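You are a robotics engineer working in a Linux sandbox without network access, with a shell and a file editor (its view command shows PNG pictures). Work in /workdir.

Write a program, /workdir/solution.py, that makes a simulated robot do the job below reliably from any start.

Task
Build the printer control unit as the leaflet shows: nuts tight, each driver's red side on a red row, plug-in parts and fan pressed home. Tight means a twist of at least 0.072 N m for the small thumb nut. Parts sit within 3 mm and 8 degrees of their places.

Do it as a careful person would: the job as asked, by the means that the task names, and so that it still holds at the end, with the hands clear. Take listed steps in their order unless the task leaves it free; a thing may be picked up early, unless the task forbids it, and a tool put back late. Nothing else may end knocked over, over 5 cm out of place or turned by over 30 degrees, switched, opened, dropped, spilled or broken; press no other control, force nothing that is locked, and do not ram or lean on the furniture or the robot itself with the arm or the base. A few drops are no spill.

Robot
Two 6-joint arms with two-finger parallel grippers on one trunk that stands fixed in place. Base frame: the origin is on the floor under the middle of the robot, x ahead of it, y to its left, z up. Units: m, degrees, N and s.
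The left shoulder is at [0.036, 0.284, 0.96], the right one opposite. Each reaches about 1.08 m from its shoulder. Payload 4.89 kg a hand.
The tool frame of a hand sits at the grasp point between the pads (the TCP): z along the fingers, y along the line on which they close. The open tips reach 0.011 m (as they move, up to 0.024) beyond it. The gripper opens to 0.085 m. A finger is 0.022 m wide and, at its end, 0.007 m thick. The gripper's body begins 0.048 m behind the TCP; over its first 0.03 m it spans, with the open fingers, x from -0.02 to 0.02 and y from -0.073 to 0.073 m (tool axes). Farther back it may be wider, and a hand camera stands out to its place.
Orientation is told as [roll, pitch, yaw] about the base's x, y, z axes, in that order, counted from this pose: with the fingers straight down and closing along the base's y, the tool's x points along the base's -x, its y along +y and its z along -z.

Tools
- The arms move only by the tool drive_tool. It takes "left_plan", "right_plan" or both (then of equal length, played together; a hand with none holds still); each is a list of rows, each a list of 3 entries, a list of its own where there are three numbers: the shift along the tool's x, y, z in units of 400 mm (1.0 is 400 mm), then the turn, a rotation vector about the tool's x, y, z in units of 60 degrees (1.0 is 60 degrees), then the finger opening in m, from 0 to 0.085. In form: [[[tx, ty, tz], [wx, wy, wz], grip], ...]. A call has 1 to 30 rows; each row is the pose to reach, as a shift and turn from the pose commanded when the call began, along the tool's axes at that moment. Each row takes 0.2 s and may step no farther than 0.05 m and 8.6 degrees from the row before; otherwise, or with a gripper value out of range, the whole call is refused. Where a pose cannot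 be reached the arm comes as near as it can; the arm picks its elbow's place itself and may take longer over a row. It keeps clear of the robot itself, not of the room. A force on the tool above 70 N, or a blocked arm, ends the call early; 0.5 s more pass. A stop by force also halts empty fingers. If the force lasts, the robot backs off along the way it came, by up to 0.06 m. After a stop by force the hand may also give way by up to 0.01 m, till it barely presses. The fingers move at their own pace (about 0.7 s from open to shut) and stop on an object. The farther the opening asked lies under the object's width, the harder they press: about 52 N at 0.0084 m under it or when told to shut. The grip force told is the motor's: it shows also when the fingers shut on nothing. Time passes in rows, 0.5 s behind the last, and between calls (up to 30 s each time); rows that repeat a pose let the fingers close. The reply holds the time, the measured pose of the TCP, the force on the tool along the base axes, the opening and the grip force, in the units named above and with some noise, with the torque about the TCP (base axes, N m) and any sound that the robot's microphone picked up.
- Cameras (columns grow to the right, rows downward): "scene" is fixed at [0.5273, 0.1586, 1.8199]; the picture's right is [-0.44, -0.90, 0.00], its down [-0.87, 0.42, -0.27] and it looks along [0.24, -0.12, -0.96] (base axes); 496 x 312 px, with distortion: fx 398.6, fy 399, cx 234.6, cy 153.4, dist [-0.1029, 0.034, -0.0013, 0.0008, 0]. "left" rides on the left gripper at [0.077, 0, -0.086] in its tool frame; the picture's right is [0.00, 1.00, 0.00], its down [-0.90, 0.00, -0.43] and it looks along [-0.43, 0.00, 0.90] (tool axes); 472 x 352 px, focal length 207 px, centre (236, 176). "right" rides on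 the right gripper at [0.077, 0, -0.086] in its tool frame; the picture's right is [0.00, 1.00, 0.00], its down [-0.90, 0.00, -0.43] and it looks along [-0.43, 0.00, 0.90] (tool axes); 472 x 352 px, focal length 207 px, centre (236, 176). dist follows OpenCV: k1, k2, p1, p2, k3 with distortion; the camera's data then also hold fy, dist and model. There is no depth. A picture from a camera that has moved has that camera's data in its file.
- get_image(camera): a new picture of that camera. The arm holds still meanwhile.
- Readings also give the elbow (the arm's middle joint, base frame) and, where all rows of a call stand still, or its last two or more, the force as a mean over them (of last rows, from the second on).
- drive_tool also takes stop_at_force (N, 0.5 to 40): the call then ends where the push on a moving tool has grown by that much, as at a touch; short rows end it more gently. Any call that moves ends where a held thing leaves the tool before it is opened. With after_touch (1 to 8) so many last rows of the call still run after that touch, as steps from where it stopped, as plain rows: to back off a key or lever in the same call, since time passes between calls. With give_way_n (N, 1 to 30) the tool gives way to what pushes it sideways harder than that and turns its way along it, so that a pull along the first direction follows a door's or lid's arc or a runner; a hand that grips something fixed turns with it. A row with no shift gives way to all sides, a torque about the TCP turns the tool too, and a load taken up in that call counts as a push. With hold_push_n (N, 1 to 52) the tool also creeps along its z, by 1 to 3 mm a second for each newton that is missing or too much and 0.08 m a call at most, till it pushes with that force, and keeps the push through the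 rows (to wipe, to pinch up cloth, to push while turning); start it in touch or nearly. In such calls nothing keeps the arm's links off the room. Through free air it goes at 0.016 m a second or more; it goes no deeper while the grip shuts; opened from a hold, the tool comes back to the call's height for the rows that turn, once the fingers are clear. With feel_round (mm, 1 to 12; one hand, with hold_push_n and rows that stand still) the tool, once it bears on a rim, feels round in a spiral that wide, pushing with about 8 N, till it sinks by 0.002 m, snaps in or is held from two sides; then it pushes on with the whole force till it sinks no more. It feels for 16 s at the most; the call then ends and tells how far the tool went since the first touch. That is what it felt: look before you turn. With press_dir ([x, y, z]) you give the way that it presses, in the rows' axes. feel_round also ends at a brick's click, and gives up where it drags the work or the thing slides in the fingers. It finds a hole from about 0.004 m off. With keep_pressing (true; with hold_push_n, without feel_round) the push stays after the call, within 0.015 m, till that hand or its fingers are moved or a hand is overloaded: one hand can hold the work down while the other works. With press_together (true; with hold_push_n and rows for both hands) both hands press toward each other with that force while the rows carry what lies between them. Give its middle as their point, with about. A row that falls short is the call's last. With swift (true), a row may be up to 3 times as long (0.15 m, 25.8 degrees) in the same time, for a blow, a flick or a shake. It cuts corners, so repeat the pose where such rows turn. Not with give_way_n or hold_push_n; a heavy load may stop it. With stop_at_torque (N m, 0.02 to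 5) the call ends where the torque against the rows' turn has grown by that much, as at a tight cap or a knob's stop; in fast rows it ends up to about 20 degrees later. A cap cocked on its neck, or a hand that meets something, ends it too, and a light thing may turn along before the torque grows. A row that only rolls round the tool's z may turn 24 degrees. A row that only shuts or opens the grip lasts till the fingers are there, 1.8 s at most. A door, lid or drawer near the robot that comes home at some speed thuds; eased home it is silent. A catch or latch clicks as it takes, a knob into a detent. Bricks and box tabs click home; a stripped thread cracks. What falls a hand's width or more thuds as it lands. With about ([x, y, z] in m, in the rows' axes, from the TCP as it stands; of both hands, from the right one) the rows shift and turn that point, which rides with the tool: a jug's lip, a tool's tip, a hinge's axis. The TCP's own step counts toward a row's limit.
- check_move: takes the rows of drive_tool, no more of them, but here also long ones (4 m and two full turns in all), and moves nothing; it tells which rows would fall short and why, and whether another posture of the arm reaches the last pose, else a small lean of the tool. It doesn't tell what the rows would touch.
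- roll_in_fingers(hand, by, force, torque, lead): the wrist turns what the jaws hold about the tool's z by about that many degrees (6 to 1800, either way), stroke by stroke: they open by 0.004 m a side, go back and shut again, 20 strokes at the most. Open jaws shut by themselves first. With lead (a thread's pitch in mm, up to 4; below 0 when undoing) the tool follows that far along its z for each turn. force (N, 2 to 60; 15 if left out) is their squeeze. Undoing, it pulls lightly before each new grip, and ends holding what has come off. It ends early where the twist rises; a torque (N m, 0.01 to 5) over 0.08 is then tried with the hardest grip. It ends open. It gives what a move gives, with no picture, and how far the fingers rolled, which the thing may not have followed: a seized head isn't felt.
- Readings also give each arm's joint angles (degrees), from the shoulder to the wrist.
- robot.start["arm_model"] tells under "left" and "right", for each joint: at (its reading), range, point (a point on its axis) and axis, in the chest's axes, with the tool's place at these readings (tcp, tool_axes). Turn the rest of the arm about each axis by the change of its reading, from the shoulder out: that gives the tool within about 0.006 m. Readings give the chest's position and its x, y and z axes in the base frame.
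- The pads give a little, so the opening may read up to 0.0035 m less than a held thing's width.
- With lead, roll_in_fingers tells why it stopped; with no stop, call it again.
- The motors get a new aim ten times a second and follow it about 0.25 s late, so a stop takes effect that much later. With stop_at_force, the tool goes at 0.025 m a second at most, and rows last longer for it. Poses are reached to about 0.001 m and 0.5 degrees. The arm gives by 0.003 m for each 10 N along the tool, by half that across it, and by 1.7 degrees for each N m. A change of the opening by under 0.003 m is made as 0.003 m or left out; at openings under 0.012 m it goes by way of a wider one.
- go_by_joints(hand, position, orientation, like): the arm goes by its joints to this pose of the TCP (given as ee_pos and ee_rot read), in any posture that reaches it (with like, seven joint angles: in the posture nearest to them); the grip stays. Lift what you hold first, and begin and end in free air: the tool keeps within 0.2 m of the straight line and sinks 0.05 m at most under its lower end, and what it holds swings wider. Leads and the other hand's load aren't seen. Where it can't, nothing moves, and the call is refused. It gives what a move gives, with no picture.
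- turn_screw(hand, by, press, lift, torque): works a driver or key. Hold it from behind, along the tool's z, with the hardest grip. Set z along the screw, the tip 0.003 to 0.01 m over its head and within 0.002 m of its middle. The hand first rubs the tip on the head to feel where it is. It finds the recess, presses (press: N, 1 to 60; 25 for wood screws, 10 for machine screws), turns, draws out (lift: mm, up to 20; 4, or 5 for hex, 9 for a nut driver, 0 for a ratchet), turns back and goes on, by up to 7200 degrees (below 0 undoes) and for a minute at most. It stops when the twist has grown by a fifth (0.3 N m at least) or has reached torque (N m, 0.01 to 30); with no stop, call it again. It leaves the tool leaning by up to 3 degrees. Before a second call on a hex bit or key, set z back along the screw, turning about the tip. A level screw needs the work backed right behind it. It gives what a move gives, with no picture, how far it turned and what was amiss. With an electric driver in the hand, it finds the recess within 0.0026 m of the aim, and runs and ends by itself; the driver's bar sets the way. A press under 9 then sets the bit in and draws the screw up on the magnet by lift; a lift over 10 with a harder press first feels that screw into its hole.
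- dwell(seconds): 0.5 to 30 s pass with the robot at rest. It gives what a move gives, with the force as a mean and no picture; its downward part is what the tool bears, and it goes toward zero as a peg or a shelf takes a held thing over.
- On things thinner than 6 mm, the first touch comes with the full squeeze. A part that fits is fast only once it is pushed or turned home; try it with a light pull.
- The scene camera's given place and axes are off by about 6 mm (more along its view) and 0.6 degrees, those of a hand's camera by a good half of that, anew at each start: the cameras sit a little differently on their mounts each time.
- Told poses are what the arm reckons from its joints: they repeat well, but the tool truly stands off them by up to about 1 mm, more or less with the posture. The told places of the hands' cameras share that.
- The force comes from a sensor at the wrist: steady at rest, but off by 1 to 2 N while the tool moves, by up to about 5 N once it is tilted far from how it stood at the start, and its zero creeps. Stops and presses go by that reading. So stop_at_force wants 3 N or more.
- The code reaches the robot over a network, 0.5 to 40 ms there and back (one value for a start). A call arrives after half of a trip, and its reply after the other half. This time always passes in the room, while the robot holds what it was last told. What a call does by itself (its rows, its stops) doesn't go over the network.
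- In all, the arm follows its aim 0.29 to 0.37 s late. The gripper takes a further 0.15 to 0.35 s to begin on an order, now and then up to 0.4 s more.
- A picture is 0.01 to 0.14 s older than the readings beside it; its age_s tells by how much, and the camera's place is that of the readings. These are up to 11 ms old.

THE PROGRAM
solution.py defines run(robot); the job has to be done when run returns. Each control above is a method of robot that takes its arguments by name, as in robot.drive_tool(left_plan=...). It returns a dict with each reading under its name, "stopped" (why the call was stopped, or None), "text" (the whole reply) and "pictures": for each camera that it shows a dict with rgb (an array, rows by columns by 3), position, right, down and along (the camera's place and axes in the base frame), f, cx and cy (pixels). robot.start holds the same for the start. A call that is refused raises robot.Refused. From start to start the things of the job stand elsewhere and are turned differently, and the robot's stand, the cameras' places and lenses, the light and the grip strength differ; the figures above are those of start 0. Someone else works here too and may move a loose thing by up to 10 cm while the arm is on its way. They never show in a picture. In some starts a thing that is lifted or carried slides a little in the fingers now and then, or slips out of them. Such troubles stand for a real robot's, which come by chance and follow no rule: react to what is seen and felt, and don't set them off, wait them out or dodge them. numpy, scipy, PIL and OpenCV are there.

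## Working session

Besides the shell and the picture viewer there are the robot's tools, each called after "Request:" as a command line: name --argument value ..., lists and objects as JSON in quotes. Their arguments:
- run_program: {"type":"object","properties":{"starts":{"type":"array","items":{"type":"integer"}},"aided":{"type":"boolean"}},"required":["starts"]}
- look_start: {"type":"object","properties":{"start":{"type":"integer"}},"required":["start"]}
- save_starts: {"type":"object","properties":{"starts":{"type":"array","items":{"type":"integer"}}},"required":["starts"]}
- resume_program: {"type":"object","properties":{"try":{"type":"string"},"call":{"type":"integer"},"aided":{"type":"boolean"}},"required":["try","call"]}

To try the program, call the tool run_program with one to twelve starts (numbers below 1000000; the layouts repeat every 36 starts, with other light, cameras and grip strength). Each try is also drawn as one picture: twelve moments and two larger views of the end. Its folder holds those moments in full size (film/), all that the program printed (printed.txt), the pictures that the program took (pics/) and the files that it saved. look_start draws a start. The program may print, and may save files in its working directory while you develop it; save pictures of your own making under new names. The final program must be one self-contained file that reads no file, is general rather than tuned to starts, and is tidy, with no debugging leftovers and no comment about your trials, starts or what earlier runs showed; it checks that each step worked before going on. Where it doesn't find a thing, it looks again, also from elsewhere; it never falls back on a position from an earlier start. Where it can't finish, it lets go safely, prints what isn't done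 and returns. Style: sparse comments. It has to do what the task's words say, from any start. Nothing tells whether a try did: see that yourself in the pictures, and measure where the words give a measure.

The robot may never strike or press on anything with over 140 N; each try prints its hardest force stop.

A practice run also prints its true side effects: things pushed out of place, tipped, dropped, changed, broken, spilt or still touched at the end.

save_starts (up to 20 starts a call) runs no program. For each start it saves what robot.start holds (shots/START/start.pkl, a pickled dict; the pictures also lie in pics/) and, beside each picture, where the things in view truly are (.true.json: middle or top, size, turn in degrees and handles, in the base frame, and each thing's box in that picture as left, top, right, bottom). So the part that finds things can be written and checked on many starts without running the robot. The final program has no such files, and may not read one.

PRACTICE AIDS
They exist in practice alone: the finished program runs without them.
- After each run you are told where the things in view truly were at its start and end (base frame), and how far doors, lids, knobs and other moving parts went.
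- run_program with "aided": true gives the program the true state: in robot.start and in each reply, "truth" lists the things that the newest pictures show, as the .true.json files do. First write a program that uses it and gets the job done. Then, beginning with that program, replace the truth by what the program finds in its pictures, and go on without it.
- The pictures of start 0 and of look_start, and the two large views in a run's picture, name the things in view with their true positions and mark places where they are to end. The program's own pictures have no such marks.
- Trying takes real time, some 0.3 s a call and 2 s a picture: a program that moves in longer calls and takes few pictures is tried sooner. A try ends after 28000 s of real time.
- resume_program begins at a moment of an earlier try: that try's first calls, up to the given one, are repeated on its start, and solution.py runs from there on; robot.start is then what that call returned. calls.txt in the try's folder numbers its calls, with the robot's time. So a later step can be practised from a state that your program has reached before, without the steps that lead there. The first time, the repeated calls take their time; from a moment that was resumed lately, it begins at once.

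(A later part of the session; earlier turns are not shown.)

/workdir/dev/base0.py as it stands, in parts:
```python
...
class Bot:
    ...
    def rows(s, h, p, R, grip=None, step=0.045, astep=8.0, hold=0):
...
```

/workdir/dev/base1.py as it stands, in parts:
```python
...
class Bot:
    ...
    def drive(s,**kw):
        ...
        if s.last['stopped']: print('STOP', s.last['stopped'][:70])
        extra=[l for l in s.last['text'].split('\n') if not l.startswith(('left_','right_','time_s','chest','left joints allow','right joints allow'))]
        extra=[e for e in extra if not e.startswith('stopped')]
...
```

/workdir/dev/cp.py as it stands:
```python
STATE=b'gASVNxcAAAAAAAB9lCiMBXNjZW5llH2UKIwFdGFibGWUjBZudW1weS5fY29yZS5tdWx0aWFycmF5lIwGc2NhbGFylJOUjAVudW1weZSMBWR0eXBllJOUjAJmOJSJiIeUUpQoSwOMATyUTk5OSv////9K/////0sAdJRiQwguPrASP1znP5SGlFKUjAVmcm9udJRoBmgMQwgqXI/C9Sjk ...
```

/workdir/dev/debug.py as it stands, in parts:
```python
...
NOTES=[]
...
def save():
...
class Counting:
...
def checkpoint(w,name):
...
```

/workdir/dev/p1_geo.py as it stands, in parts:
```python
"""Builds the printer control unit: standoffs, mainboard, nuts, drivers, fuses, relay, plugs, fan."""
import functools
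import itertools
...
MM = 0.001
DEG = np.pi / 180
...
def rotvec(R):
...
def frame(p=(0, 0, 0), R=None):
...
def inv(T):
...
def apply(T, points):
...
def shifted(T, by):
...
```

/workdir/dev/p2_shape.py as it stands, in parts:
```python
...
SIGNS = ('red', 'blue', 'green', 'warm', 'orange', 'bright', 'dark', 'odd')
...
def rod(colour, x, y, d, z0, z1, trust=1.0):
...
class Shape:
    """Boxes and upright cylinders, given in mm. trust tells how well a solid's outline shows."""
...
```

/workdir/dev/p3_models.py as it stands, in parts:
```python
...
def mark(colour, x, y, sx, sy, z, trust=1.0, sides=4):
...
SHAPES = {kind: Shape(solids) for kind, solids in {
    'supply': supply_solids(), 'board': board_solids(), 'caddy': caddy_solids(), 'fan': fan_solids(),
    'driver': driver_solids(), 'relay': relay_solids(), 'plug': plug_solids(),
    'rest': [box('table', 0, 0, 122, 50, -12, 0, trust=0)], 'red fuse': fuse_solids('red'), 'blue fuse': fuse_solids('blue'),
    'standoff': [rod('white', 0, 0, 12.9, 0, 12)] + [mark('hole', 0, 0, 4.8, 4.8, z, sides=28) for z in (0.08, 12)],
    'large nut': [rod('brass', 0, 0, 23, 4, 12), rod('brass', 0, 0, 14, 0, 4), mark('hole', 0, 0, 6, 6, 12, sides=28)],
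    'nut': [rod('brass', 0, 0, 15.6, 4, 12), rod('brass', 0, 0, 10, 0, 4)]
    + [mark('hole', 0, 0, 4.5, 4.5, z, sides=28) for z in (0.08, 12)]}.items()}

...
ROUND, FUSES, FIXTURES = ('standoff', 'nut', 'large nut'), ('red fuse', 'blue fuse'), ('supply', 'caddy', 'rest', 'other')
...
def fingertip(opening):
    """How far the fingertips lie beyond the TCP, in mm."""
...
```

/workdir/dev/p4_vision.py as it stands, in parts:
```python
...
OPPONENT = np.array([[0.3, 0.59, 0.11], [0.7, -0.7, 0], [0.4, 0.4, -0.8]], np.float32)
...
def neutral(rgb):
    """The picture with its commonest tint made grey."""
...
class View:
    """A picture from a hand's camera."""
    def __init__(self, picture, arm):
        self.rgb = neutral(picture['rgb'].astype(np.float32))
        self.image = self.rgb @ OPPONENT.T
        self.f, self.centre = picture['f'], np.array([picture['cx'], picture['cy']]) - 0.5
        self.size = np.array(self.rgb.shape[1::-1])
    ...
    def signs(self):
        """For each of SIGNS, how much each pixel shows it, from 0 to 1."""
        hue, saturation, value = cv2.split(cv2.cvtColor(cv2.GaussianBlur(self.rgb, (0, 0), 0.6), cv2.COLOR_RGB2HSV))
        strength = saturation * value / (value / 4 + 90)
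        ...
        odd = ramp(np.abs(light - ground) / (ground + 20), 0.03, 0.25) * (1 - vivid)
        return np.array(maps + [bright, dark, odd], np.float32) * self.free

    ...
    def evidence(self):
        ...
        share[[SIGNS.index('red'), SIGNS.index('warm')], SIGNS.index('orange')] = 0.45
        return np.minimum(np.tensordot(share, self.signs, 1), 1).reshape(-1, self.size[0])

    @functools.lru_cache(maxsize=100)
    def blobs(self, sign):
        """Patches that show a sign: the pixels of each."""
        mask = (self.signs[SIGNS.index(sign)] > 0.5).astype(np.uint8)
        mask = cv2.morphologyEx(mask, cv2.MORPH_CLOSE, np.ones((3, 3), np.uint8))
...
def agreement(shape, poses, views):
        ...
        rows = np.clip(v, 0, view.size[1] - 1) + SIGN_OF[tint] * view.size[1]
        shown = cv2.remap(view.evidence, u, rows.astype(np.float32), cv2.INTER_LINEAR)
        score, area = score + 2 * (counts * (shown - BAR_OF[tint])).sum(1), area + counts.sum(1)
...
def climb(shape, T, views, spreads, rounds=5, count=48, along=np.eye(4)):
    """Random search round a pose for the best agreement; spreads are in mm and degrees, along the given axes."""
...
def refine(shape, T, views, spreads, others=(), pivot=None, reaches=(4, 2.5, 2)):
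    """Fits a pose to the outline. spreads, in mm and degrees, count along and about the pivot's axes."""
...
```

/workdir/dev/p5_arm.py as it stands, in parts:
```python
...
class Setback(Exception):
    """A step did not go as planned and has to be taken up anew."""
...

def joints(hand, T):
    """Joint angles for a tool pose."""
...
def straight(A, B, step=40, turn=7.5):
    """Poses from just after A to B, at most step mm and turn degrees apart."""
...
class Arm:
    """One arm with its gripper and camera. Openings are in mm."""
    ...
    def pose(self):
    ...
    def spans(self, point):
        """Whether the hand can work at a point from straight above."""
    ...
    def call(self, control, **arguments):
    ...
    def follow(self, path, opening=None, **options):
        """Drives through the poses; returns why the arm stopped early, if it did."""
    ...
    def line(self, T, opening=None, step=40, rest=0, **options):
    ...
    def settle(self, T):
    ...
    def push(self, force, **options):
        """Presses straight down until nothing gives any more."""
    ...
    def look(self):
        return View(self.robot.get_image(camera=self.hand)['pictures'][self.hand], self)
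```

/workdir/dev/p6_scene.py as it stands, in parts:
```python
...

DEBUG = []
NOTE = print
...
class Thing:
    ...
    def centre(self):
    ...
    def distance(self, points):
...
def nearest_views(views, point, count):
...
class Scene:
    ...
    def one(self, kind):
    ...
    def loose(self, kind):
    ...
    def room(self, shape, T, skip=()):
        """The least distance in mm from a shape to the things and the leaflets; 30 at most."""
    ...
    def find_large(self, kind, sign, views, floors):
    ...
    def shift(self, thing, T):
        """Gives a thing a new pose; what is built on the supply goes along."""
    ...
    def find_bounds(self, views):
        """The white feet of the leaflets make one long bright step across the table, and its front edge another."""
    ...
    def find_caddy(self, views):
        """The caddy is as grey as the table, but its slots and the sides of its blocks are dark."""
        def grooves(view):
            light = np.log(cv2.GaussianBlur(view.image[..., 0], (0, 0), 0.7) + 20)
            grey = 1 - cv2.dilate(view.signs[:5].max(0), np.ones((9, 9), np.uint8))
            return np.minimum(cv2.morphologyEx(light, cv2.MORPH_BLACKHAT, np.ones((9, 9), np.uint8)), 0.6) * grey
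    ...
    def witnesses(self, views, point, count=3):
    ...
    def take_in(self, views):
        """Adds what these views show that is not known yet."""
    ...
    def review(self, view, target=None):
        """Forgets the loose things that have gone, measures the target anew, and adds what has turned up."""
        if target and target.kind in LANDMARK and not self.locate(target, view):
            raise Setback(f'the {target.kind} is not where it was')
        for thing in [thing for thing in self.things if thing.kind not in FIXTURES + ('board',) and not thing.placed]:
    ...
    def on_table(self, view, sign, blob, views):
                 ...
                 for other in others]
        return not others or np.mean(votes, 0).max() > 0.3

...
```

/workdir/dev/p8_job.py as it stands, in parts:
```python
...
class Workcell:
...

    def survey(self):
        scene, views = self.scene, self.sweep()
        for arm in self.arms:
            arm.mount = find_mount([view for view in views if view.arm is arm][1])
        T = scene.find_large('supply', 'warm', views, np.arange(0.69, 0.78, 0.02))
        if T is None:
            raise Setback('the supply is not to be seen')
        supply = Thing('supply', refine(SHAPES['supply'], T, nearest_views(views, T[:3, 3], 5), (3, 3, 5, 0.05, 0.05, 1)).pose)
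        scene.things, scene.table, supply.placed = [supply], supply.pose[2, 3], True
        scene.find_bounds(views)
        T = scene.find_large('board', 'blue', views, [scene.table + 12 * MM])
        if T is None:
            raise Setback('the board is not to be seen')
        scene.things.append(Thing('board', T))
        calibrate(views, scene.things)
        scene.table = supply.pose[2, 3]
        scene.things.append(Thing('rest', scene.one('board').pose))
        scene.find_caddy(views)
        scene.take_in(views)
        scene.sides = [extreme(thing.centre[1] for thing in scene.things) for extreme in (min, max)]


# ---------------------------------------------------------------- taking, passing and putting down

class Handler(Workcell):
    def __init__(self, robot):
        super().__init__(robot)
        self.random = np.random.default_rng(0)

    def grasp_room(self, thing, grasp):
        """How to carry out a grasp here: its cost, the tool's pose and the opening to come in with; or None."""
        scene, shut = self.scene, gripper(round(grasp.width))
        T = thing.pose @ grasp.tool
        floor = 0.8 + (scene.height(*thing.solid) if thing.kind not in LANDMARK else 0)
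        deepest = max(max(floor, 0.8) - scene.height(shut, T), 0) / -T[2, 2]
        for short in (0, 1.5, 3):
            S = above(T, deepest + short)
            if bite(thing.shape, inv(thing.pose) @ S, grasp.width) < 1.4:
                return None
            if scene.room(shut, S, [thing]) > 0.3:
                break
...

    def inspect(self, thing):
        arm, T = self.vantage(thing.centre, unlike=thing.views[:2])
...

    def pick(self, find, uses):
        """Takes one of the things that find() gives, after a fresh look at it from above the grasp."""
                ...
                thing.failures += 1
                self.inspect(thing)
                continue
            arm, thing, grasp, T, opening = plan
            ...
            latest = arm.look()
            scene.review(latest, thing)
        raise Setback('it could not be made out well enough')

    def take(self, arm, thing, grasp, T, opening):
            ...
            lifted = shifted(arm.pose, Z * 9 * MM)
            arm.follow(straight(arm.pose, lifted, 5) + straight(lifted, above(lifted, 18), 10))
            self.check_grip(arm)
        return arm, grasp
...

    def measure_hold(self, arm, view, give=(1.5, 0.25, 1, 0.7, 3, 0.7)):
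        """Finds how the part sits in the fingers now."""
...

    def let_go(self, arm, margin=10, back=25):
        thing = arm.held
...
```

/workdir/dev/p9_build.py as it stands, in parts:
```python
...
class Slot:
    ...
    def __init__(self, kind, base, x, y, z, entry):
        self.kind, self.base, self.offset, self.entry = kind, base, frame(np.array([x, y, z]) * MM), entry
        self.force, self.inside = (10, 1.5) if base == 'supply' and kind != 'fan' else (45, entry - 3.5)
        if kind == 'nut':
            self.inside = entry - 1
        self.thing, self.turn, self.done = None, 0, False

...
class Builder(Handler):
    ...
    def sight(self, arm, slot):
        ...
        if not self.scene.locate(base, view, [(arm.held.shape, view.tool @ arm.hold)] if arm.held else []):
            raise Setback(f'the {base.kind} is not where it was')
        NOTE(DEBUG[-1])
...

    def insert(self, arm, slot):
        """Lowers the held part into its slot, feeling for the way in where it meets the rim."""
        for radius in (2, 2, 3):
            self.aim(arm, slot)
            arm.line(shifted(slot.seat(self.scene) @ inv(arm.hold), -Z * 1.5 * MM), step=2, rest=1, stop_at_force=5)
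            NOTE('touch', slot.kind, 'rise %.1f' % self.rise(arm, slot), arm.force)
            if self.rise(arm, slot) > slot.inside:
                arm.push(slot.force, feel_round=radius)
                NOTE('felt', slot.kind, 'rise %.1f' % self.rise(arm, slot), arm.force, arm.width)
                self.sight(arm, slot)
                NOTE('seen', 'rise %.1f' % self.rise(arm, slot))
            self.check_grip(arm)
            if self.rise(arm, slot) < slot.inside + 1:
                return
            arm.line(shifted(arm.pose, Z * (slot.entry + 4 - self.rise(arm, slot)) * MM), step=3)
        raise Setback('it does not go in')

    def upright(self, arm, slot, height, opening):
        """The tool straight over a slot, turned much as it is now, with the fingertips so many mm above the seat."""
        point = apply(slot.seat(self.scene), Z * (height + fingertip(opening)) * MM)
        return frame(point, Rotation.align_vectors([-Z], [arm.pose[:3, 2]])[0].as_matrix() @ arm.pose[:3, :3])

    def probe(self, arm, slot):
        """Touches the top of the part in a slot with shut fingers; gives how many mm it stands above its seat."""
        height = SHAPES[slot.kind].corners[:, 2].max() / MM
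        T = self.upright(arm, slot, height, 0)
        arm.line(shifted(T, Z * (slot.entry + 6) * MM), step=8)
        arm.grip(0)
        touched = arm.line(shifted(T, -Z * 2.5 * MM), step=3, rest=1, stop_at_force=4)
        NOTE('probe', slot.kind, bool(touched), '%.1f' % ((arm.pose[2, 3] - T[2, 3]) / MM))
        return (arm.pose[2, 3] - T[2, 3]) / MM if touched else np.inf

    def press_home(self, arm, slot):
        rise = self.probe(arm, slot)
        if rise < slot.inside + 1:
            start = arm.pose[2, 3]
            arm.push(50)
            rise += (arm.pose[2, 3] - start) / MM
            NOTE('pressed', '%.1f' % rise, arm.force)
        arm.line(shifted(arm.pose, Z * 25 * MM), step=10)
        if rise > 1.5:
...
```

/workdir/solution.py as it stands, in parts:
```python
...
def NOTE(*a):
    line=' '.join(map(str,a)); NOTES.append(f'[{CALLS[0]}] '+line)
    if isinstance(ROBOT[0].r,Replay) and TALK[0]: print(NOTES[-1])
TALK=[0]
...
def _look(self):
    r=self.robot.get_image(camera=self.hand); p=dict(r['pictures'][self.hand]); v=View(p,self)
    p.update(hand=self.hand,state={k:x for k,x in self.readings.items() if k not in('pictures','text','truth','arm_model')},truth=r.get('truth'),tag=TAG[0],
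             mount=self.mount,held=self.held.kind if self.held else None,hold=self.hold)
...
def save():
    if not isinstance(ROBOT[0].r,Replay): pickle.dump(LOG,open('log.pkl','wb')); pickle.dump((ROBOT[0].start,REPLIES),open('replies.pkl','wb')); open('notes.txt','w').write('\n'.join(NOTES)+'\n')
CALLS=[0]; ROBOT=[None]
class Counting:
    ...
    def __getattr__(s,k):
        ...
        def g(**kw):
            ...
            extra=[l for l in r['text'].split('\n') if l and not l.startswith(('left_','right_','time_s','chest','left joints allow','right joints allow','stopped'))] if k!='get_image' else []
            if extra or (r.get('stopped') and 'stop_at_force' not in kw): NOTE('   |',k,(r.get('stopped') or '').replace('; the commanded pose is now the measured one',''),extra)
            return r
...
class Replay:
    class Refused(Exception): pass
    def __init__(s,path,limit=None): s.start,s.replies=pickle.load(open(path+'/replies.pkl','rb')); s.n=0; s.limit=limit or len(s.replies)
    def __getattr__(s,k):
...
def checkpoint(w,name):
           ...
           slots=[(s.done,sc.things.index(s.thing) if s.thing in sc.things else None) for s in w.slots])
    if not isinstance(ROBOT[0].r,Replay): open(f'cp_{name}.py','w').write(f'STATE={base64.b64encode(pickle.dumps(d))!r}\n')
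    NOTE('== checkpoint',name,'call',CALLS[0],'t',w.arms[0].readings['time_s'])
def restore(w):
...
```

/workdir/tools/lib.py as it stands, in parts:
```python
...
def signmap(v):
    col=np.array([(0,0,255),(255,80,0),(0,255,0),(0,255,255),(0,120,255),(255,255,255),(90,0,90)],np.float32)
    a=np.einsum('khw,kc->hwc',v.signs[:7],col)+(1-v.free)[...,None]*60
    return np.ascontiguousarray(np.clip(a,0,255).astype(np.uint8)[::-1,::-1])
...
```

View /workdir/v/a.png

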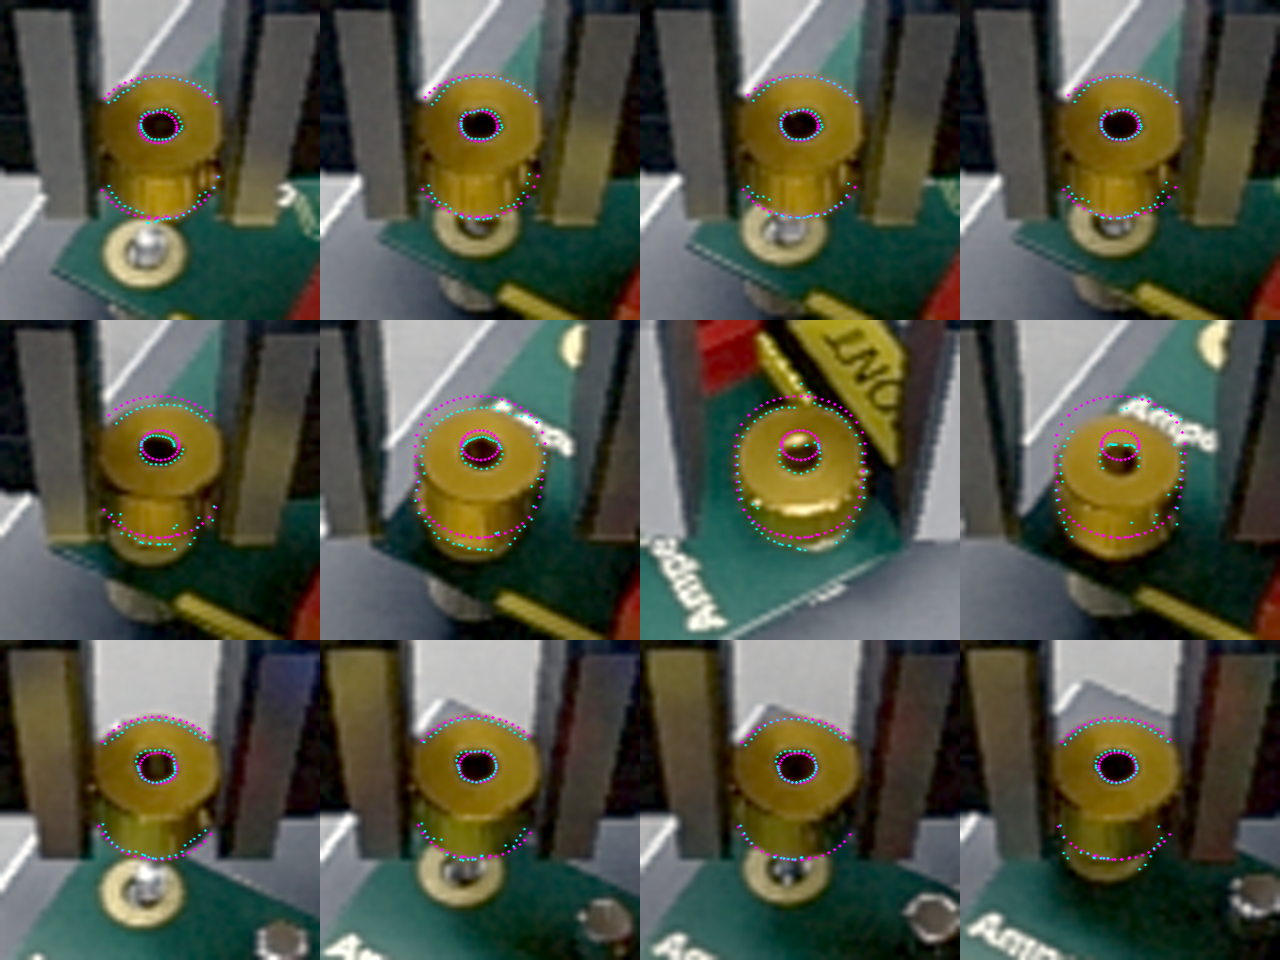

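```bash
cd /workdir; cat > /tmp/t17.py <<'EOF'
exec(open('/workdir/tools/lib.py').read())
arms,views,truth=load('/workdir/runs/014_start0/log.pkl')
def S(d=15.6,lo=4,h=12,hole=4.5): return Shape([rod('brass',0,0,d,lo,h),rod('brass',0,0,10,0,lo)]+[mark('hole',0,0,hole,hole,z,sides=28) for z in (0.08,h)])
def test(sh):
    q=[]
    for k,k0 in ((1,1),(2,1),(3,1),(4,1),(11,11),(12,11),(13,11)):
        v=views[k]; T=v.tool@views[k0].meta['hold']
        pivot=frame(apply(v.tool,Z*(fingertip(15.6)-3)*MM),v.tool)
        f=refine(sh,T,[v],(1.5,0.25,1,0.3,0.3,0.3),[],pivot,(3,2,1.5))
        ch=inv(pivot)@f.pose@inv(T)@pivot; q.append((f.quality,*(ch[:3,3]/MM)))
    return np.mean(q,0).round(3)
for hole in (4.2,4.5,4.8,5.1): print('hole',hole,test(S(hole=hole)))
for d in (15.2,15.6,16): print('d',d,test(S(d=d)))
for lo in (3,3.5,4,4.5,5): print('lo',lo,test(S(lo=lo)))
for h in (11,11.5,12,12.5): print('h',h,test(S(h=h)))
EOF
python3 /tmp/t17.py; python3 - <<'EOF'
import json,glob
for f in glob.glob('/workdir/shots/0/pics/*scene*.true.json')[:1]:
    d=json.load(open(f)); d=d['things'] if isinstance(d,dict) else d
    seen=set()
    for t in d:
        if t['name'] not in seen: seen.add(t['name']); print(t['name'],t.get('size'))
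EOF
```

```text
hole 4.2 [ 0.553 -0.055 -0.027  0.003]
hole 4.5 [ 0.564 -0.077 -0.026 -0.012]
hole 4.8 [ 0.564 -0.067 -0.038 -0.019]
hole 5.1 [ 0.553 -0.041 -0.047 -0.007]
d 15.2 [ 0.606 -0.066 -0.028 -0.048]
d 15.6 [ 0.564 -0.077 -0.026 -0.012]
d 16 [ 0.5   -0.228  0.007  0.024]
lo 3 [ 0.493 -0.347 -0.012  0.006]
lo 3.5 [ 0.537 -0.234 -0.022  0.011]
lo 4 [ 0.564 -0.077 -0.026 -0.012]
lo 4.5 [ 0.578  0.017 -0.031 -0.009]
lo 5 [ 0.57   0.062 -0.036  0.027]
h 11 [ 0.546 -0.512 -0.038 -0.194]
h 11.5 [ 0.566 -0.275 -0.037 -0.085]
h 12 [ 0.564 -0.077 -0.026 -0.012]
h 12.5 [ 0.536  0.005 -0.011  0.099]
power supply [0.215, 0.115, 0.056]
printer mainboard [0.18, 0.056, 0.01]
nylon standoff [0.013, 0.013, 0.012]
small thumb nut [0.016, 0.016, 0.012]
stepper driver [0.015, 0.02, 0.022]
red fuse [0.005, 0.019, 0.019]
blue fuse [0.005, 0.019, 0.019]
yellow relay [0.016, 0.015, 0.027]
```

```bash
cd /workdir; python3 - <<'EOF'
p='dev/p3_models.py'; s=open(p).read()
s=s.replace("[rod('brass', 0, 0, 15.6, 4, 12), rod('brass', 0, 0, 10, 0, 4)]","[rod('brass', 0, 0, 15.5, 4.3, 12), rod('brass', 0, 0, 10, 0, 4.3)]").replace("mark('hole', 0, 0, 4.5, 4.5, z","mark('hole', 0, 0, 4.6, 4.6, z")
open(p,'w').write(s)

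p='dev/p8_job.py'; s=open(p).read()
a=s.index("    def measure_hold("); b=s.index("    def let_go(")
s=s[:a]+'''    def measure_hold(self, arm, view):
        """Finds how the part sits in the fingers now; it may have slid."""
        self.check_grip(arm)
        kind, shape, T, others = arm.held.kind, arm.held.shape, view.tool @ arm.hold, self.scene.others(None)
        pivot = frame(apply(view.tool, Z * (fingertip(arm.span) - 3) * MM), view.tool)
        fits = [refine(shape, T, [view], (1.5, 0.25, 1, 0.7, 0.3 if kind in ROUND else 3, 0.7), others, pivot, (3, 2, 1.5))]
        if kind != 'board':
            found = climb(shape, T, [view], (3, 0, 3, 0, 9, 0), along=view.tool)[0]
            fits.append(refine(shape, found, [view], (1.5, 0.25, 1.5, 0.7, 5, 0.7), others, pivot, (3, 2, 1.5)))
        fit = fits[-1] if fits[-1].support > 1.15 * fits[0].support + 3 else fits[0]
        change = inv(pivot) @ fit.pose @ inv(T) @ pivot
        NOTE('hold', kind, view.number, 'q', [round(f.quality, 2) for f in fits], 'moved', (change[:3, 3] / MM).round(2), (rotvec(change) / DEG).round(1))
        if fit.quality < 0.2:
            raise Setback('it does not sit in the fingers as it should')
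        arm.hold = inv(view.tool) @ fit.pose

'''+s[b:]
a=s.index("    def survey(self):"); b=s.index("# ---------------------------------------------------------------- taking")
s=s[:a]+'''    def survey(self):
        """Finds everything on the table anew, but for what is built already."""
        scene, first = self.scene, self.scene.sides is None
        for arm in self.arms if not first else ():
            self.park(arm)
        views = self.sweep()
        for arm in self.arms if first else ():
            arm.mount = find_mount([view for view in views if view.arm is arm][1])
        T = scene.find_large('supply', 'warm', views, np.arange(0.69, 0.78, 0.02) if first else [scene.table])
        if T is None:
            raise Setback('the supply is not to be seen')
        T = refine(SHAPES['supply'], T, nearest_views(views, T[:3, 3], 5), (3, 3, 5 if first else 0.3, 0.05, 0.05, 1)).pose
        if first:
            scene.things, scene.table = [Thing('supply', T)], T[2, 3]
            scene.things[0].placed = True
            scene.find_bounds(views)
        scene.shift(scene.one('supply'), T)
        scene.things = [thing for thing in scene.things if thing.placed or thing.kind == 'rest']
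        if not scene.one('board'):
            T = scene.find_large('board', 'blue', views, [scene.table + 12 * MM])
            if T is None:
                raise Setback('the board is not to be seen')
            scene.things.append(Thing('board', T))
        if first:
            calibrate(views, scene.things)
            scene.table = scene.one('supply').pose[2, 3]
            scene.things.append(Thing('rest', scene.one('board').pose))
        scene.find_caddy(views)
        scene.take_in(views)
        scene.sides = [extreme(thing.centre[1] for thing in scene.things) for extreme in (min, max)]

    def look_at(self, point, target=None, unlike=()):
        arm, T = self.vantage(point, unlike=unlike)
        self.travel(arm, T, 85)
        view = arm.look()
        self.scene.review(view, target)
        return view

    def search(self, kind, near, radius):
        """Looks closely at the table, outward from a point, until one more thing of a kind turns up."""
        scene, views, known = self.scene, [], len(self.scene.loose(kind))
        grid = itertools.product(np.arange(scene.front + 0.02, scene.back - 0.01, 0.035), np.arange(-0.56, 0.6, 0.035))
        points = [near * (1, 1, 0)] + [np.array([x, y, 0]) for x, y in grid]
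        points = sorted((point for point in points if np.linalg.norm(point - points[0]) < radius),
                        key=lambda point: np.linalg.norm(point - points[0]))
        for wanted, point in itertools.product((1, 2), points):
            point = point + Z * (scene.table + 8 * MM)
            while min(thing.distance(point) for thing in scene.things if thing.placed) < 0:
                point = point + Z * 8 * MM
            seen = [view for view in scene.witnesses(views, point) if np.linalg.norm(view.pose[:3, 3] - point) < 0.25]
            if len(seen) < wanted:
                with contextlib.suppress(Setback):
                    views.append(self.look_at(point, unlike=seen))
                if len(scene.loose(kind)) > known:
                    return


'''+s[b:]
a=s.index("    def inspect(self, thing):"); b=s.index("    def pick(")
s=s[:a]+s[b:]
s=s.replace("                self.inspect(thing)\n","                self.look_at(thing.centre, thing, thing.views[:2])\n")
s=s.replace("""            scene.review(latest, thing)
        raise""","""            count = len(scene.loose(thing.kind))
            scene.review(latest, thing)
            if len(scene.loose(thing.kind)) < count:
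                NOTE('gone', thing.kind)
                self.search(thing.kind, thing.centre, 0.13)
        raise""")
s=s.replace("""            arm.follow(straight(arm.pose, lifted, 5) + straight(lifted, above(lifted, 18), 10))
""","""            if arm.follow(straight(arm.pose, lifted, 5) + straight(lifted, above(lifted, 18), 6), stop_at_force=6) and arm.gripping:
                self.let_go(arm).failures += 1
                raise Setback('it is stuck')
""")
open(p,'w').write(s)

p='dev/p6_scene.py'; s=open(p).read()
s=s.replace("""            raise Setback(f'the {target.kind} is not where it was')""","""            raise Moved(f'the {target.kind} is not where it was')""")
open(p,'w').write(s)
p='dev/p5_arm.py'; s=open(p).read()
s=s.replace('''def joints(hand, T):''','''class Moved(Setback):
    """The supply or the board has to be found anew."""


def joints(hand, T):''')
open(p,'w').write(s)
p='dev/p1_geo.py'; s=open(p).read()
s=s.replace("import functools","import contextlib\nimport functools")
open(p,'w').write(s)

p='dev/p9_build.py'; s=open(p).read()
s=s.replace("raise Setback(f'the {base.kind} is not where it was')","raise Moved(f'the {base.kind} is not where it was')")
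a=s.index("    def insert(self")
s=s[:a]+'''    def insert(self, arm, slot):
        """Lowers the held part into its slot, feeling for the way in where it meets the rim."""
        for radius in (2, 2, 3):
            self.aim(arm, slot)
            arm.line(shifted(slot.seat(self.scene) @ inv(arm.hold), -Z * 1.5 * MM), step=2, rest=1, stop_at_force=5)
            NOTE('touch', slot.kind, 'rise %.1f' % self.rise(arm, slot), arm.force)
            self.check_grip(arm)
            if slot.fit == 'push' or self.rise(arm, slot) > slot.inside - 0.5:
                arm.push(45 if slot.fit == 'push' else 8, feel_round=radius)
                NOTE('felt', slot.kind, 'rise %.1f' % self.rise(arm, slot), arm.force, arm.width)
                self.sight(arm, slot)
                NOTE('seen', 'rise %.1f' % self.rise(arm, slot))
            if self.rise(arm, slot) < slot.inside:
                return
            if arm.line(shifted(arm.pose, Z * (slot.entry + 4 - self.rise(arm, slot)) * MM), step=3, stop_at_force=6):
                NOTE('held fast')
                return self.check_grip(arm)
        raise Setback('it does not go in')

    def upright(self, arm, slot, height, opening):
        """The tool straight over a slot, turned much as it is now, with the fingertips so many mm above the seat."""
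        point = apply(slot.seat(self.scene), Z * (height + fingertip(opening)) * MM)
        return frame(point, Rotation.align_vectors([-Z], [arm.pose[:3, 2]])[0].as_matrix() @ arm.pose[:3, :3])

    def probe(self, arm, slot, press=0):
        """Touches the part in a slot with shut fingers, presses it if it is in, and gives its height over the seat."""
        T = self.upright(arm, slot, SHAPES[slot.kind].corners[:, 2].max() / MM, 0)
        clear = shifted(T, Z * (slot.entry + 7) * MM)
        arm.line(shifted(arm.pose, Z * max(clear[2, 3] - arm.pose[2, 3], 0)), step=8)
        arm.line(clear, 0, step=8, rest=4)
        touched = arm.line(shifted(T, -Z * 3 * MM), step=3, rest=1, stop_at_force=4)
        rise = (arm.pose[2, 3] - T[2, 3]) / MM if touched else np.inf
        NOTE('probe', slot.kind, '%.1f' % rise)
        if press and rise < slot.inside + 0.5:
            arm.push(press)
            rise = (arm.pose[2, 3] - T[2, 3]) / MM
            NOTE('pressed', '%.1f' % rise, arm.force)
        arm.line(clear, step=8)
        return rise

    def tighten(self, arm, slot):
        """Turns a nut that sits on its stud down until it is tight."""
        rolled = 0
        for by, lead in ((360, 0.7), (1050, 0.1), (1050, 0.1), (1050, 0.1), (1050, 0.1)):
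            reply = arm.call('roll_in_fingers', hand=arm.hand, by=by, force=15, torque=TWIST, lead=lead)
            rolled += reply['fingers rolled']
            arm.opening = arm.width
            NOTE('rolled', rolled, reply['stopped'])
            if reply['stopped'] and self.probe(arm, slot) < 1.5:
                return True
            arm.line(self.upright(arm, slot, 8.5 + 12 * bool(reply['stopped']), 16), 25, step=8, rest=3)
            self.sight(arm, slot)
            arm.settle(self.upright(arm, slot, 8.5, 16))
        return False

    def fill(self, slot):
        scene = self.scene
        if not any(arm.spans(slot.point(scene.one('supply').pose)) for arm in self.arms):
            self.position_supply()
        arm = self.fetch(slot)
        self.insert(arm, slot)
        thing = self.let_go(arm, 6, 0 if slot.fit == 'screw' else 12)
        thing.pose, thing.placed, slot.thing = slot.seat(scene), True, thing
        if slot.fit == 'screw':
            slot.done = self.tighten(arm, slot)
        elif slot.fit == 'push':
            slot.done = self.probe(arm, slot, 50) < 1.5
        else:
            slot.done = True
        if not slot.done:
            scene.things.remove(thing)
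            self.search(slot.kind, thing.centre, 0.1)
            raise Setback('it is not home')

    def recover(self):
        """Frees the hands after a setback, and looks for what they have lost."""
        lost = []
        for arm in sorted(self.arms, key=lambda arm: bool(arm.held and arm.gripping)):
            if arm.held and arm.held.kind == 'supply':
                self.let_go(arm)
            elif arm.held and arm.gripping:
                with contextlib.suppress(Setback):
                    self.put_down(arm, self.arms)
            if arm.held and not arm.gripping:
                lost.append((arm.held.kind, arm.pose[:3, 3]))
                arm.held = None
            if not arm.held and self.room(arm, arm.pose, arm.opening) < 25:
                arm.line(above(arm.pose, 30), step=10)
        for kind, point in lost:
            NOTE('lost', kind)
            self.search(kind, point, 0.15)

    def attempt(self, step, kind=None):
        """Carries out a step, taking it up again after setbacks; gives the reason if it cannot be done."""
        setback = None
        for _ in range(6):
            try:
                if setback:
                    self.recover()
                if isinstance(setback, Moved):
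                    self.survey()
                if isinstance(setback, Missing) and kind:
                    self.search(kind, self.scene.one('supply').centre, 1)
                return step()
            except Setback as caught:
                setback = caught
                NOTE('SETBACK', kind, repr(caught), traceback.extract_tb(caught.__traceback__)[-1].name)
        return setback
'''
s=s.replace('''        self.force, self.inside = (10, 1.5) if base == 'supply' and kind != 'fan' else (45, entry - 3.5)
        if kind == 'nut':
            self.inside = entry - 1
''','''        self.fit = {'standoff': 'loose', 'board': 'loose', 'nut': 'screw'}.get(kind, 'push')
        self.inside = {'loose': 2, 'screw': entry - 0.3, 'push': entry - 2}[self.fit]
''')
open(p,'w').write(s)
EOF
cat > dev/g5.py <<'EOF'
SKIP=('nut',)
def main(w):
    w.attempt(w.survey); w.attempt(w.position_supply); checkpoint(w,'placed')
    for i,slot in enumerate(w.slots):
        if slot.kind in SKIP: continue
        NOTE('=== slot',i,slot.kind)
        r=w.attempt(lambda:w.fill(slot),slot.kind)
        if r: print('not done',i,slot.kind,r); w.recover()
        checkpoint(w,str(i))
def run(robot):
    w=Builder(Counting(robot))
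    try: main(w)
    except Exception: traceback.print_exc(limit=-2)
    finally: save(); print(sum('SETBACK' in n for n in NOTES),'setbacks; done',sum(s.done for s in w.slots))
EOF
tools/build.sh debug g5
```

```text
1963 solution.py
```

Request:
run_program --starts '[2,3,7,11]' --aided true

```text
start 2: the simulator could not run this start; take another

start 3: the program did not end by itself; ended at 998 s after 483 calls; force stops 0; side effects: cu fuse red is still touched; picture: runs/015_start3/film.png
truly, at the start (base frame, m): power supply middle [0.883, -0.022, 0.758], turned -88.0 degrees; printer mainboard middle [0.878, -0.257, 0.747], turned -62.0 degrees; nylon standoff middle [0.768, 0.221, 0.736], turned 90.0 degrees; nylon standoff middle [0.785, -0.062, 0.736], turned 40.0 degrees; nylon standoff middle [0.939, 0.13, 0.736], turned -81.0 degrees; nylon standoff middle [0.893, 0.442, 0.736], turned 146.0 degrees; small thumb nut middle [0.731, -0.212, 0.736], turned 114.0 degrees; small thumb nut middle [0.691, -0.208, 0.736], turned -88.0 degrees; small thumb nut middle [0.746, -0.309, 0.736], turned 141.0 degrees; small thumb nut middle [0.77, -0.26, 0.736], turned 49.0 degrees; stepper driver middle [0.845, 0.408, 0.737], turned 152.0 degrees; stepper driver middle [0.929, 0.356, 0.737], turned -160.0 degrees; stepper driver middle [0.717, 0.244, 0.737], turned 174.0 degrees; stepper driver middle [0.795, 0.186, 0.737], turned -162.0 degrees; red fuse middle [0.717, 0.369, 0.732], turned 173.0 degrees; blue fuse middle [0.733, 0.171, 0.732], turned 167.0 degrees
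truly, at the end (base frame, m): power supply middle [0.796, -0.01, 0.758], turned -89.0 degrees; printer mainboard middle [0.797, -0.01, 0.783], turned -89.0 degrees; nylon standoff middle [0.779, -0.089, 0.772], turned 70.0 degrees; nylon standoff middle [0.817, -0.089, 0.772], turned -109.0 degrees; small thumb nut middle [0.731, -0.212, 0.736], turned 114.0 degrees; small thumb nut middle [0.691, -0.208, 0.736], turned -88.0 degrees; small thumb nut middle [0.746, -0.309, 0.736], turned 141.0 degrees; small thumb nut middle [0.77, -0.26, 0.736], turned 49.0 degrees; stepper driver middle [0.811, 0.003, 0.793], turned -89.0 degrees; stepper driver middle [0.901, 0.41, 0.737], turned 138.0 degrees; stepper driver middle [0.811, 0.029, 0.793], turned -89.0 degrees; stepper driver middle [0.812, -0.023, 0.793], turned -90.0 degrees; red fuse middle [0.6, -0.44, 0.9], turned 90.0 degrees; blue fuse middle [0.733, 0.171, 0.732], turned 167.0 degrees; yellow relay middle [0.707, 0.171, 0.737], turned 113.0 degrees; green terminal plug middle [0.872, 0.335, 0.741], turned 32.0 degrees
not done 12 driver it has slid too far into the fingers to be passed on

start 7: the program did not end by itself; ended at 799 s after 425 calls; force stops 0; side effects: cu driver2 on the floor; picture: runs/015_start7/film.png
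truly, at the start (base frame, m): power supply middle [0.888, 0.026, 0.758], turned -85.0 degrees; printer mainboard middle [0.851, -0.236, 0.747], turned -101.0 degrees; nylon standoff middle [0.74, 0.241, 0.736], turned 19.0 degrees; nylon standoff middle [0.675, 0.338, 0.736], turned 111.0 degrees; nylon standoff middle [0.675, 0.468, 0.736], turned -149.0 degrees; nylon standoff middle [0.754, 0.369, 0.736], turned 88.0 degrees; small thumb nut middle [0.754, -0.155, 0.736], turned 68.0 degrees; small thumb nut middle [0.673, -0.329, 0.736], turned -131.0 degrees; small thumb nut middle [0.671, -0.177, 0.736], turned -95.0 degrees; small thumb nut middle [0.817, -0.113, 0.736], turned 12.0 degrees; stepper driver middle [0.805, 0.444, 0.737], turned -19.0 degrees; stepper driver middle [0.934, 0.435, 0.737], turned -91.0 degrees; stepper driver middle [0.678, 0.149, 0.737], turned -60.0 degrees; stepper driver middle [0.777, 0.515, 0.737], turned 107.0 degrees; red fuse middle [0.711, 0.158, 0.732], turned 153.0 degrees; blue fuse middle [0.679, 0.39, 0.732], turned 160.0 degrees
truly, at the end (base frame, m): power supply middle [0.723, 0.011, 0.758], turned -85.0 degrees; printer mainboard middle [0.723, 0.01, 0.783], turned -85.0 degrees; small thumb nut middle [0.754, -0.155, 0.736], turned 68.0 degrees; small thumb nut middle [0.673, -0.329, 0.736], turned -131.0 degrees; small thumb nut middle [0.671, -0.177, 0.736], turned -95.0 degrees; small thumb nut middle [0.817, -0.113, 0.736], turned 12.0 degrees; stepper driver middle [0.733, 0.051, 0.793], turned -84.0 degrees; stepper driver middle [0.884, 0.34, 0.746], turned -92.0 degrees; stepper driver middle [0.736, 0.025, 0.793], turned -83.0 degrees; red fuse middle [0.711, 0.158, 0.732], turned 153.0 degrees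; blue fuse middle [0.679, 0.39, 0.732], turned 160.0 degrees; yellow relay middle [0.949, 0.187, 0.737], turned -40.0 degrees; green terminal plug middle [0.808, 0.309, 0.738], turned -179.0 degrees; green terminal plug middle [0.703, 0.234, 0.736], turned 178.0 degrees; orange fan bridge middle [0.74, -0.25, 0.752], turned 53.0 degrees; grey parts caddy middle [0.865, 0.3, 0.737], turned -90.0 degrees

start 11: the simulator could not run this start; take another
```

```bash
cd /workdir; free -m; cat /sys/fs/cgroup/memory.max /sys/fs/cgroup/memory.peak /sys/fs/cgroup/memory.events 2>/dev/null; ls runs | tail -6; ls runs/015_start3 runs/015_start7; tail -3 runs/015_start3/calls.txt runs/015_start7/calls.txt; ls runs/015_start3/pics | wc -l; df -h /workdir | tail -1; ps aux --sort=-rss | head -5 | cut -c1-150
```

```text
               total        used        free      shared  buff/cache   available
Mem:            3984         256        3811          13          80        3728
Swap:              0           0           0
013_start7
014_start0
015_start11
015_start2
015_start3
015_start7
runs/015_start3:
calls.txt
cp_0.py
cp_1.py
cp_10.py
cp_11.py
cp_12.py
cp_2.py
cp_3.py
cp_4.py
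cp_9.py
cp_placed.py
film
film.png
pics
printed.txt
solution.py

runs/015_start7:
calls.txt
cp_0.py
cp_1.py
cp_10.py
cp_2.py
cp_3.py
cp_4.py
cp_9.py
cp_placed.py
film
film.png
pics
printed.txt
solution.py
186
/dev/vda        252G  2.3G   79G   3% /
USER       PID %CPU %MEM    VSZ   RSS TTY      STAT START   TIME COMMAND
root         1  0.3  0.3  65532 13236 ?        S<Ll 12:28   0:39 /process_api --firecracker-init --addr 0.0.0.0:2024 --max-ws-buffer-size 32768 --bloc
agent    17065  0.0  0.1   7112  4224 ?        R    15:50   0:00 ps aux --sort=-rss
agent    17067  0.0  0.0   7696  3384 ?        S    15:50   0:00 cut -c1-150tail: option used in invalid context -- 3
```

View /workdir/runs/015_start7/film.png

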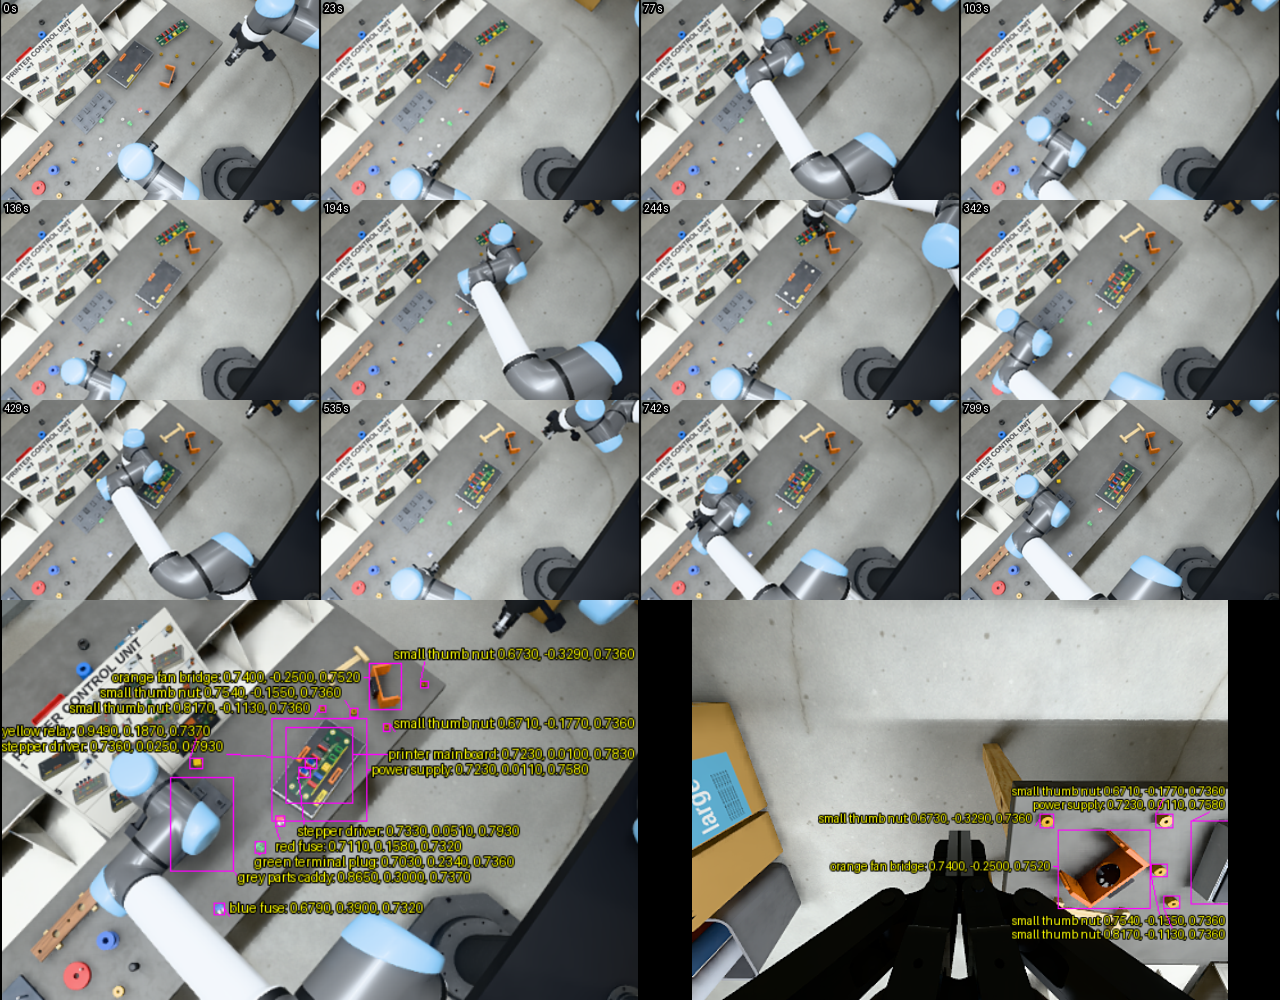

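```bash
cd /workdir; python3 - <<'EOF'
p='dev/p4_vision.py'; s=open(p).read()
s=s.replace('''        """For each of SIGNS, how much each pixel shows it, from 0 to 1."""''','''        """For each of SIGNS, how much each pixel shows it, from 0 to 255."""''')
s=s.replace("return np.array(maps + [bright, dark, odd], np.float32) * self.free","return (np.array(maps + [bright, dark, odd]) * self.free * 255).astype(np.uint8)")
s=s.replace("return np.minimum(np.tensordot(share, self.signs, 1), 1).reshape(-1, self.size[0])","return np.minimum(np.tensordot(share, self.signs, 1), 255).astype(np.uint8).reshape(-1, self.size[0])")
s=s.replace("mask = (self.signs[SIGNS.index(sign)] > 0.5)","mask = (self.signs[SIGNS.index(sign)] > 127)")
s=s.replace("shown = cv2.remap(view.evidence, u, rows.astype(np.float32), cv2.INTER_LINEAR)","shown = cv2.remap(view.evidence, u, rows.astype(np.float32), cv2.INTER_LINEAR) / np.float32(255)")
s=s.replace("@functools.lru_cache(maxsize=100)\n    def blobs","@functools.lru_cache(maxsize=72)\n    def blobs")
s=s.replace('''        self.rgb = neutral(picture['rgb'].astype(np.float32))
        self.image = self.rgb @ OPPONENT.T
''','''        rgb = neutral(picture['rgb'].astype(np.float32))
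        self.rgb, self.image = rgb.round().astype(np.uint8), rgb @ OPPONENT.T
''')
s=s.replace("cv2.GaussianBlur(self.rgb, (0, 0), 0.6)","cv2.GaussianBlur(self.rgb.astype(np.float32), (0, 0), 0.6)")
open(p,'w').write(s)
p='dev/p6_scene.py'; s=open(p).read()
s=s.replace("grey = 1 - cv2.dilate(view.signs[:5].max(0), np.ones((9, 9), np.uint8))","grey = 1 - cv2.dilate(view.signs[:5].max(0), np.ones((9, 9), np.uint8)) / np.float32(255)")
s=s.replace("return not others or np.mean(votes, 0).max() > 0.3","return not others or np.mean(votes, 0).max() > 75")
s=s.replace("DEBUG = []","DEBUG = __import__('collections').deque(maxlen=3)")
open(p,'w').write(s)
p='tools/lib.py'; s=open(p).read()
s=s.replace("v.signs[:7],col)","v.signs[:7]/255,col)")
open(p,'w').write(s)
EOF
cat > dev/debug.py <<'EOF'
# ==== development only
import pickle, time, traceback, base64, resource
np.set_printoptions(precision=4,suppress=True,linewidth=200,legacy='1.25')
NOTES=[]; TALK=[0]; SHOTS=[]; CALLS=[0]; ROBOT=[None]; LOOKS=[0]
def live(): return not isinstance(ROBOT[0].r,Replay)
def NOTE(*a):
    NOTES.append(f'[{CALLS[0]}] '+' '.join(map(str,a)))
    if live(): open('notes.txt','a').write(NOTES[-1]+'\n')
    elif TALK[0]: print(NOTES[-1])
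def _look(self):
    r=self.robot.get_image(camera=self.hand); p=dict(r['pictures'][self.hand]); v=View(p,self)
    p.update(hand=self.hand,state={k:x for k,x in self.readings.items() if k not in('pictures','text','truth','arm_model')},truth=r.get('truth'),call=CALLS[0],
             mount=self.mount,held=self.held.kind if self.held else None,hold=self.hold,
             things=[(t.kind,t.pose,t.shape.solids if t.kind=='other' else None,t.placed) for t in WORLD[0].scene.things] if WORLD else [])
    v.meta=p; v.number=LOOKS[0]; LOOKS[0]+=1
    if live(): pickle.dump(p,open('looks.pkl','ab'))
    return v
Arm.look=_look; WORLD=[]
def save(): NOTE('memory MB',resource.getrusage(resource.RUSAGE_SELF).ru_maxrss//1000,'cpu',round(time.process_time()))
class Counting:
    def __init__(s,r):
        s.r=r; s.start=r.start; s.Refused=r.Refused; ROBOT[0]=s
        if live(): pickle.dump(r.start,open('replies.pkl','wb'))
    def __getattr__(s,k):
        f=getattr(s.r,k)
        def g(**kw):
            CALLS[0]+=1
            try: r=f(**kw)
            except s.Refused as e: r=str(e)
            if live(): pickle.dump((k,kw,r),open('replies.pkl','ab'))
            if isinstance(r,str): raise s.Refused(r)
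            extra=[l for l in r['text'].split('\n') if l and not l.startswith(('left_','right_','time_s','chest','left joints allow','right joints allow','stopped','strokes','fingers rolled'))] if k!='get_image' else []
            why=(r.get('stopped') or '').replace('; the commanded pose is now the measured one','')
            if extra or (why and not('stop_at_force' in kw and 'grown' in why)): NOTE('   |',k,why,extra or '')
            return r
        return g
def stream(path):
    with open(path,'rb') as f:
        while True:
            try: yield pickle.load(f)
            except (EOFError,pickle.UnpicklingError): return
class End(BaseException): pass
class Replay:
    class Refused(Exception): pass
    def __init__(s,path,limit=None): s.it=stream(path+'/replies.pkl'); s.start=next(s.it); s.n=0; s.limit=limit or 1e9
    def __getattr__(s,k):
        def g(**kw):
            e=next(s.it,None)
            if s.n>=s.limit or e is None or e[0]!=k: raise End(s.n,k)
            s.n+=1
            if isinstance(e[2],str): raise s.Refused(e[2])
            return e[2]
        return g
def checkpoint(w,name):
    sc=w.scene
    d=dict(scene={k:v for k,v in vars(sc).items() if k!='things'},mounts=[a.mount for a in w.arms],
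           things=[(t.kind,t.pose,t.shape.solids if t.kind=='other' else None,t.placed,t.quality) for t in sc.things],
           slots=[(s.done,sc.things.index(s.thing) if s.thing in sc.things else None) for s in w.slots])
    if live(): open(f'cp_{name}.py','w').write(f'STATE={base64.b64encode(pickle.dumps(d))!r}\n')
    NOTE('== checkpoint',name,'call',CALLS[0],'t',w.arms[0].readings['time_s'])
def restore(w,state=None):
    d=pickle.loads(base64.b64decode(state or STATE)); sc=w.scene; vars(sc).update(d['scene'])
    for a,m in zip(w.arms,d['mounts']): a.mount=m
    for kind,pose,solids,placed,q in d['things']:
        t=Thing(kind,pose,solids and Shape(solids)); t.placed,t.quality=placed,q; sc.things.append(t)
    for s,(done,k) in zip(w.slots,d['slots']): s.done,s.thing=done,None if k is None else sc.things[k]
EOF
cat > tools/replay.py <<'EOF'
exec(open('/workdir/tools/lib.py').read())
exec(compile(open('/workdir/dev/debug.py').read(),'/workdir/dev/debug.py','exec'),globals())
def replay(path,main,limit=None):
    """runs main(w) on the logged replies; returns the builder as it stood at the end"""
    CALLS[0]=LOOKS[0]=0
    w=Builder(Counting(Replay('/workdir/runs/'+path,limit))); WORLD[:]=[w]
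    try: main(w)
    except End as e: print('replay ended',e.args)
    except Exception: traceback.print_exc()
    return w
def looks(path): return list(stream('/workdir/runs/'+path+'/looks.pkl'))
def view_of(p):
    """the view of a logged look, with .things as believed just before it"""
    a=Arm(None,p['hand'],dict(p['state'])); a.mount=p['mount']; v=View(p,a); v.meta=p; v.number=p['call']
    v.things=[]
    for kind,pose,solids,placed in p['things']:
        t=Thing(kind,pose,solids and Shape(solids)); t.placed=placed; v.things.append(t)
    if p['held']: a.held,a.hold=Thing(p['held'],v.tool@p['hold']),p['hold']
    return v
def whole(v,s=1):
    a=overlay(v,[t.solid for t in v.things if t.shape.edges.size]+([v.arm.held.solid] if v.arm.held else []),c=(236,176),half=(236,176),s=s,gain=1.1,found=False)
    cv2.putText(a,f"{v.meta['call']} {v.arm.hand}",(5,20),0,0.6,(0,255,255),2); return a
def label(a,t): cv2.putText(a,str(t),(5,20),0,0.6,(0,255,255),2); return a
def world(path,name):
    """a builder restored from a checkpoint, without a robot"""
    g={}; exec(open(f'/workdir/runs/{path}/cp_{name}.py').read(),g)
    w=Builder(Counting(Replay('/workdir/runs/'+path))); restore(w,g['STATE']); return w
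EOF
sed -i 's/    w=Builder(Counting(robot))$/    w=Builder(Counting(robot)); WORLD.append(w)/' dev/g5.py
python3 /tmp/t6.py 0 4 2>&1 | cut -c1-200; ls runs/015_start3/pics | sed -n '60,70p'
```

```text
0 t 7.1 {'other': 3}
4 t 9.0 {'large nut': 2, 'other': 3}
   miss relay [0.912, 0.112, 0.742] 9.0
   extra large nut@[0.72  0.511 0.736] tilt 1 m433 s0.86 q0.72 n2
   extra large nut@[0.72  0.571 0.736] tilt 1 m471 s0.90 q0.72 n1
167_left.png
172_left.json
172_left.png
183_right.json
183_right.png
191_right.json
191_right.png
197_right.json
197_right.png
206_right.json
206_right.png
```

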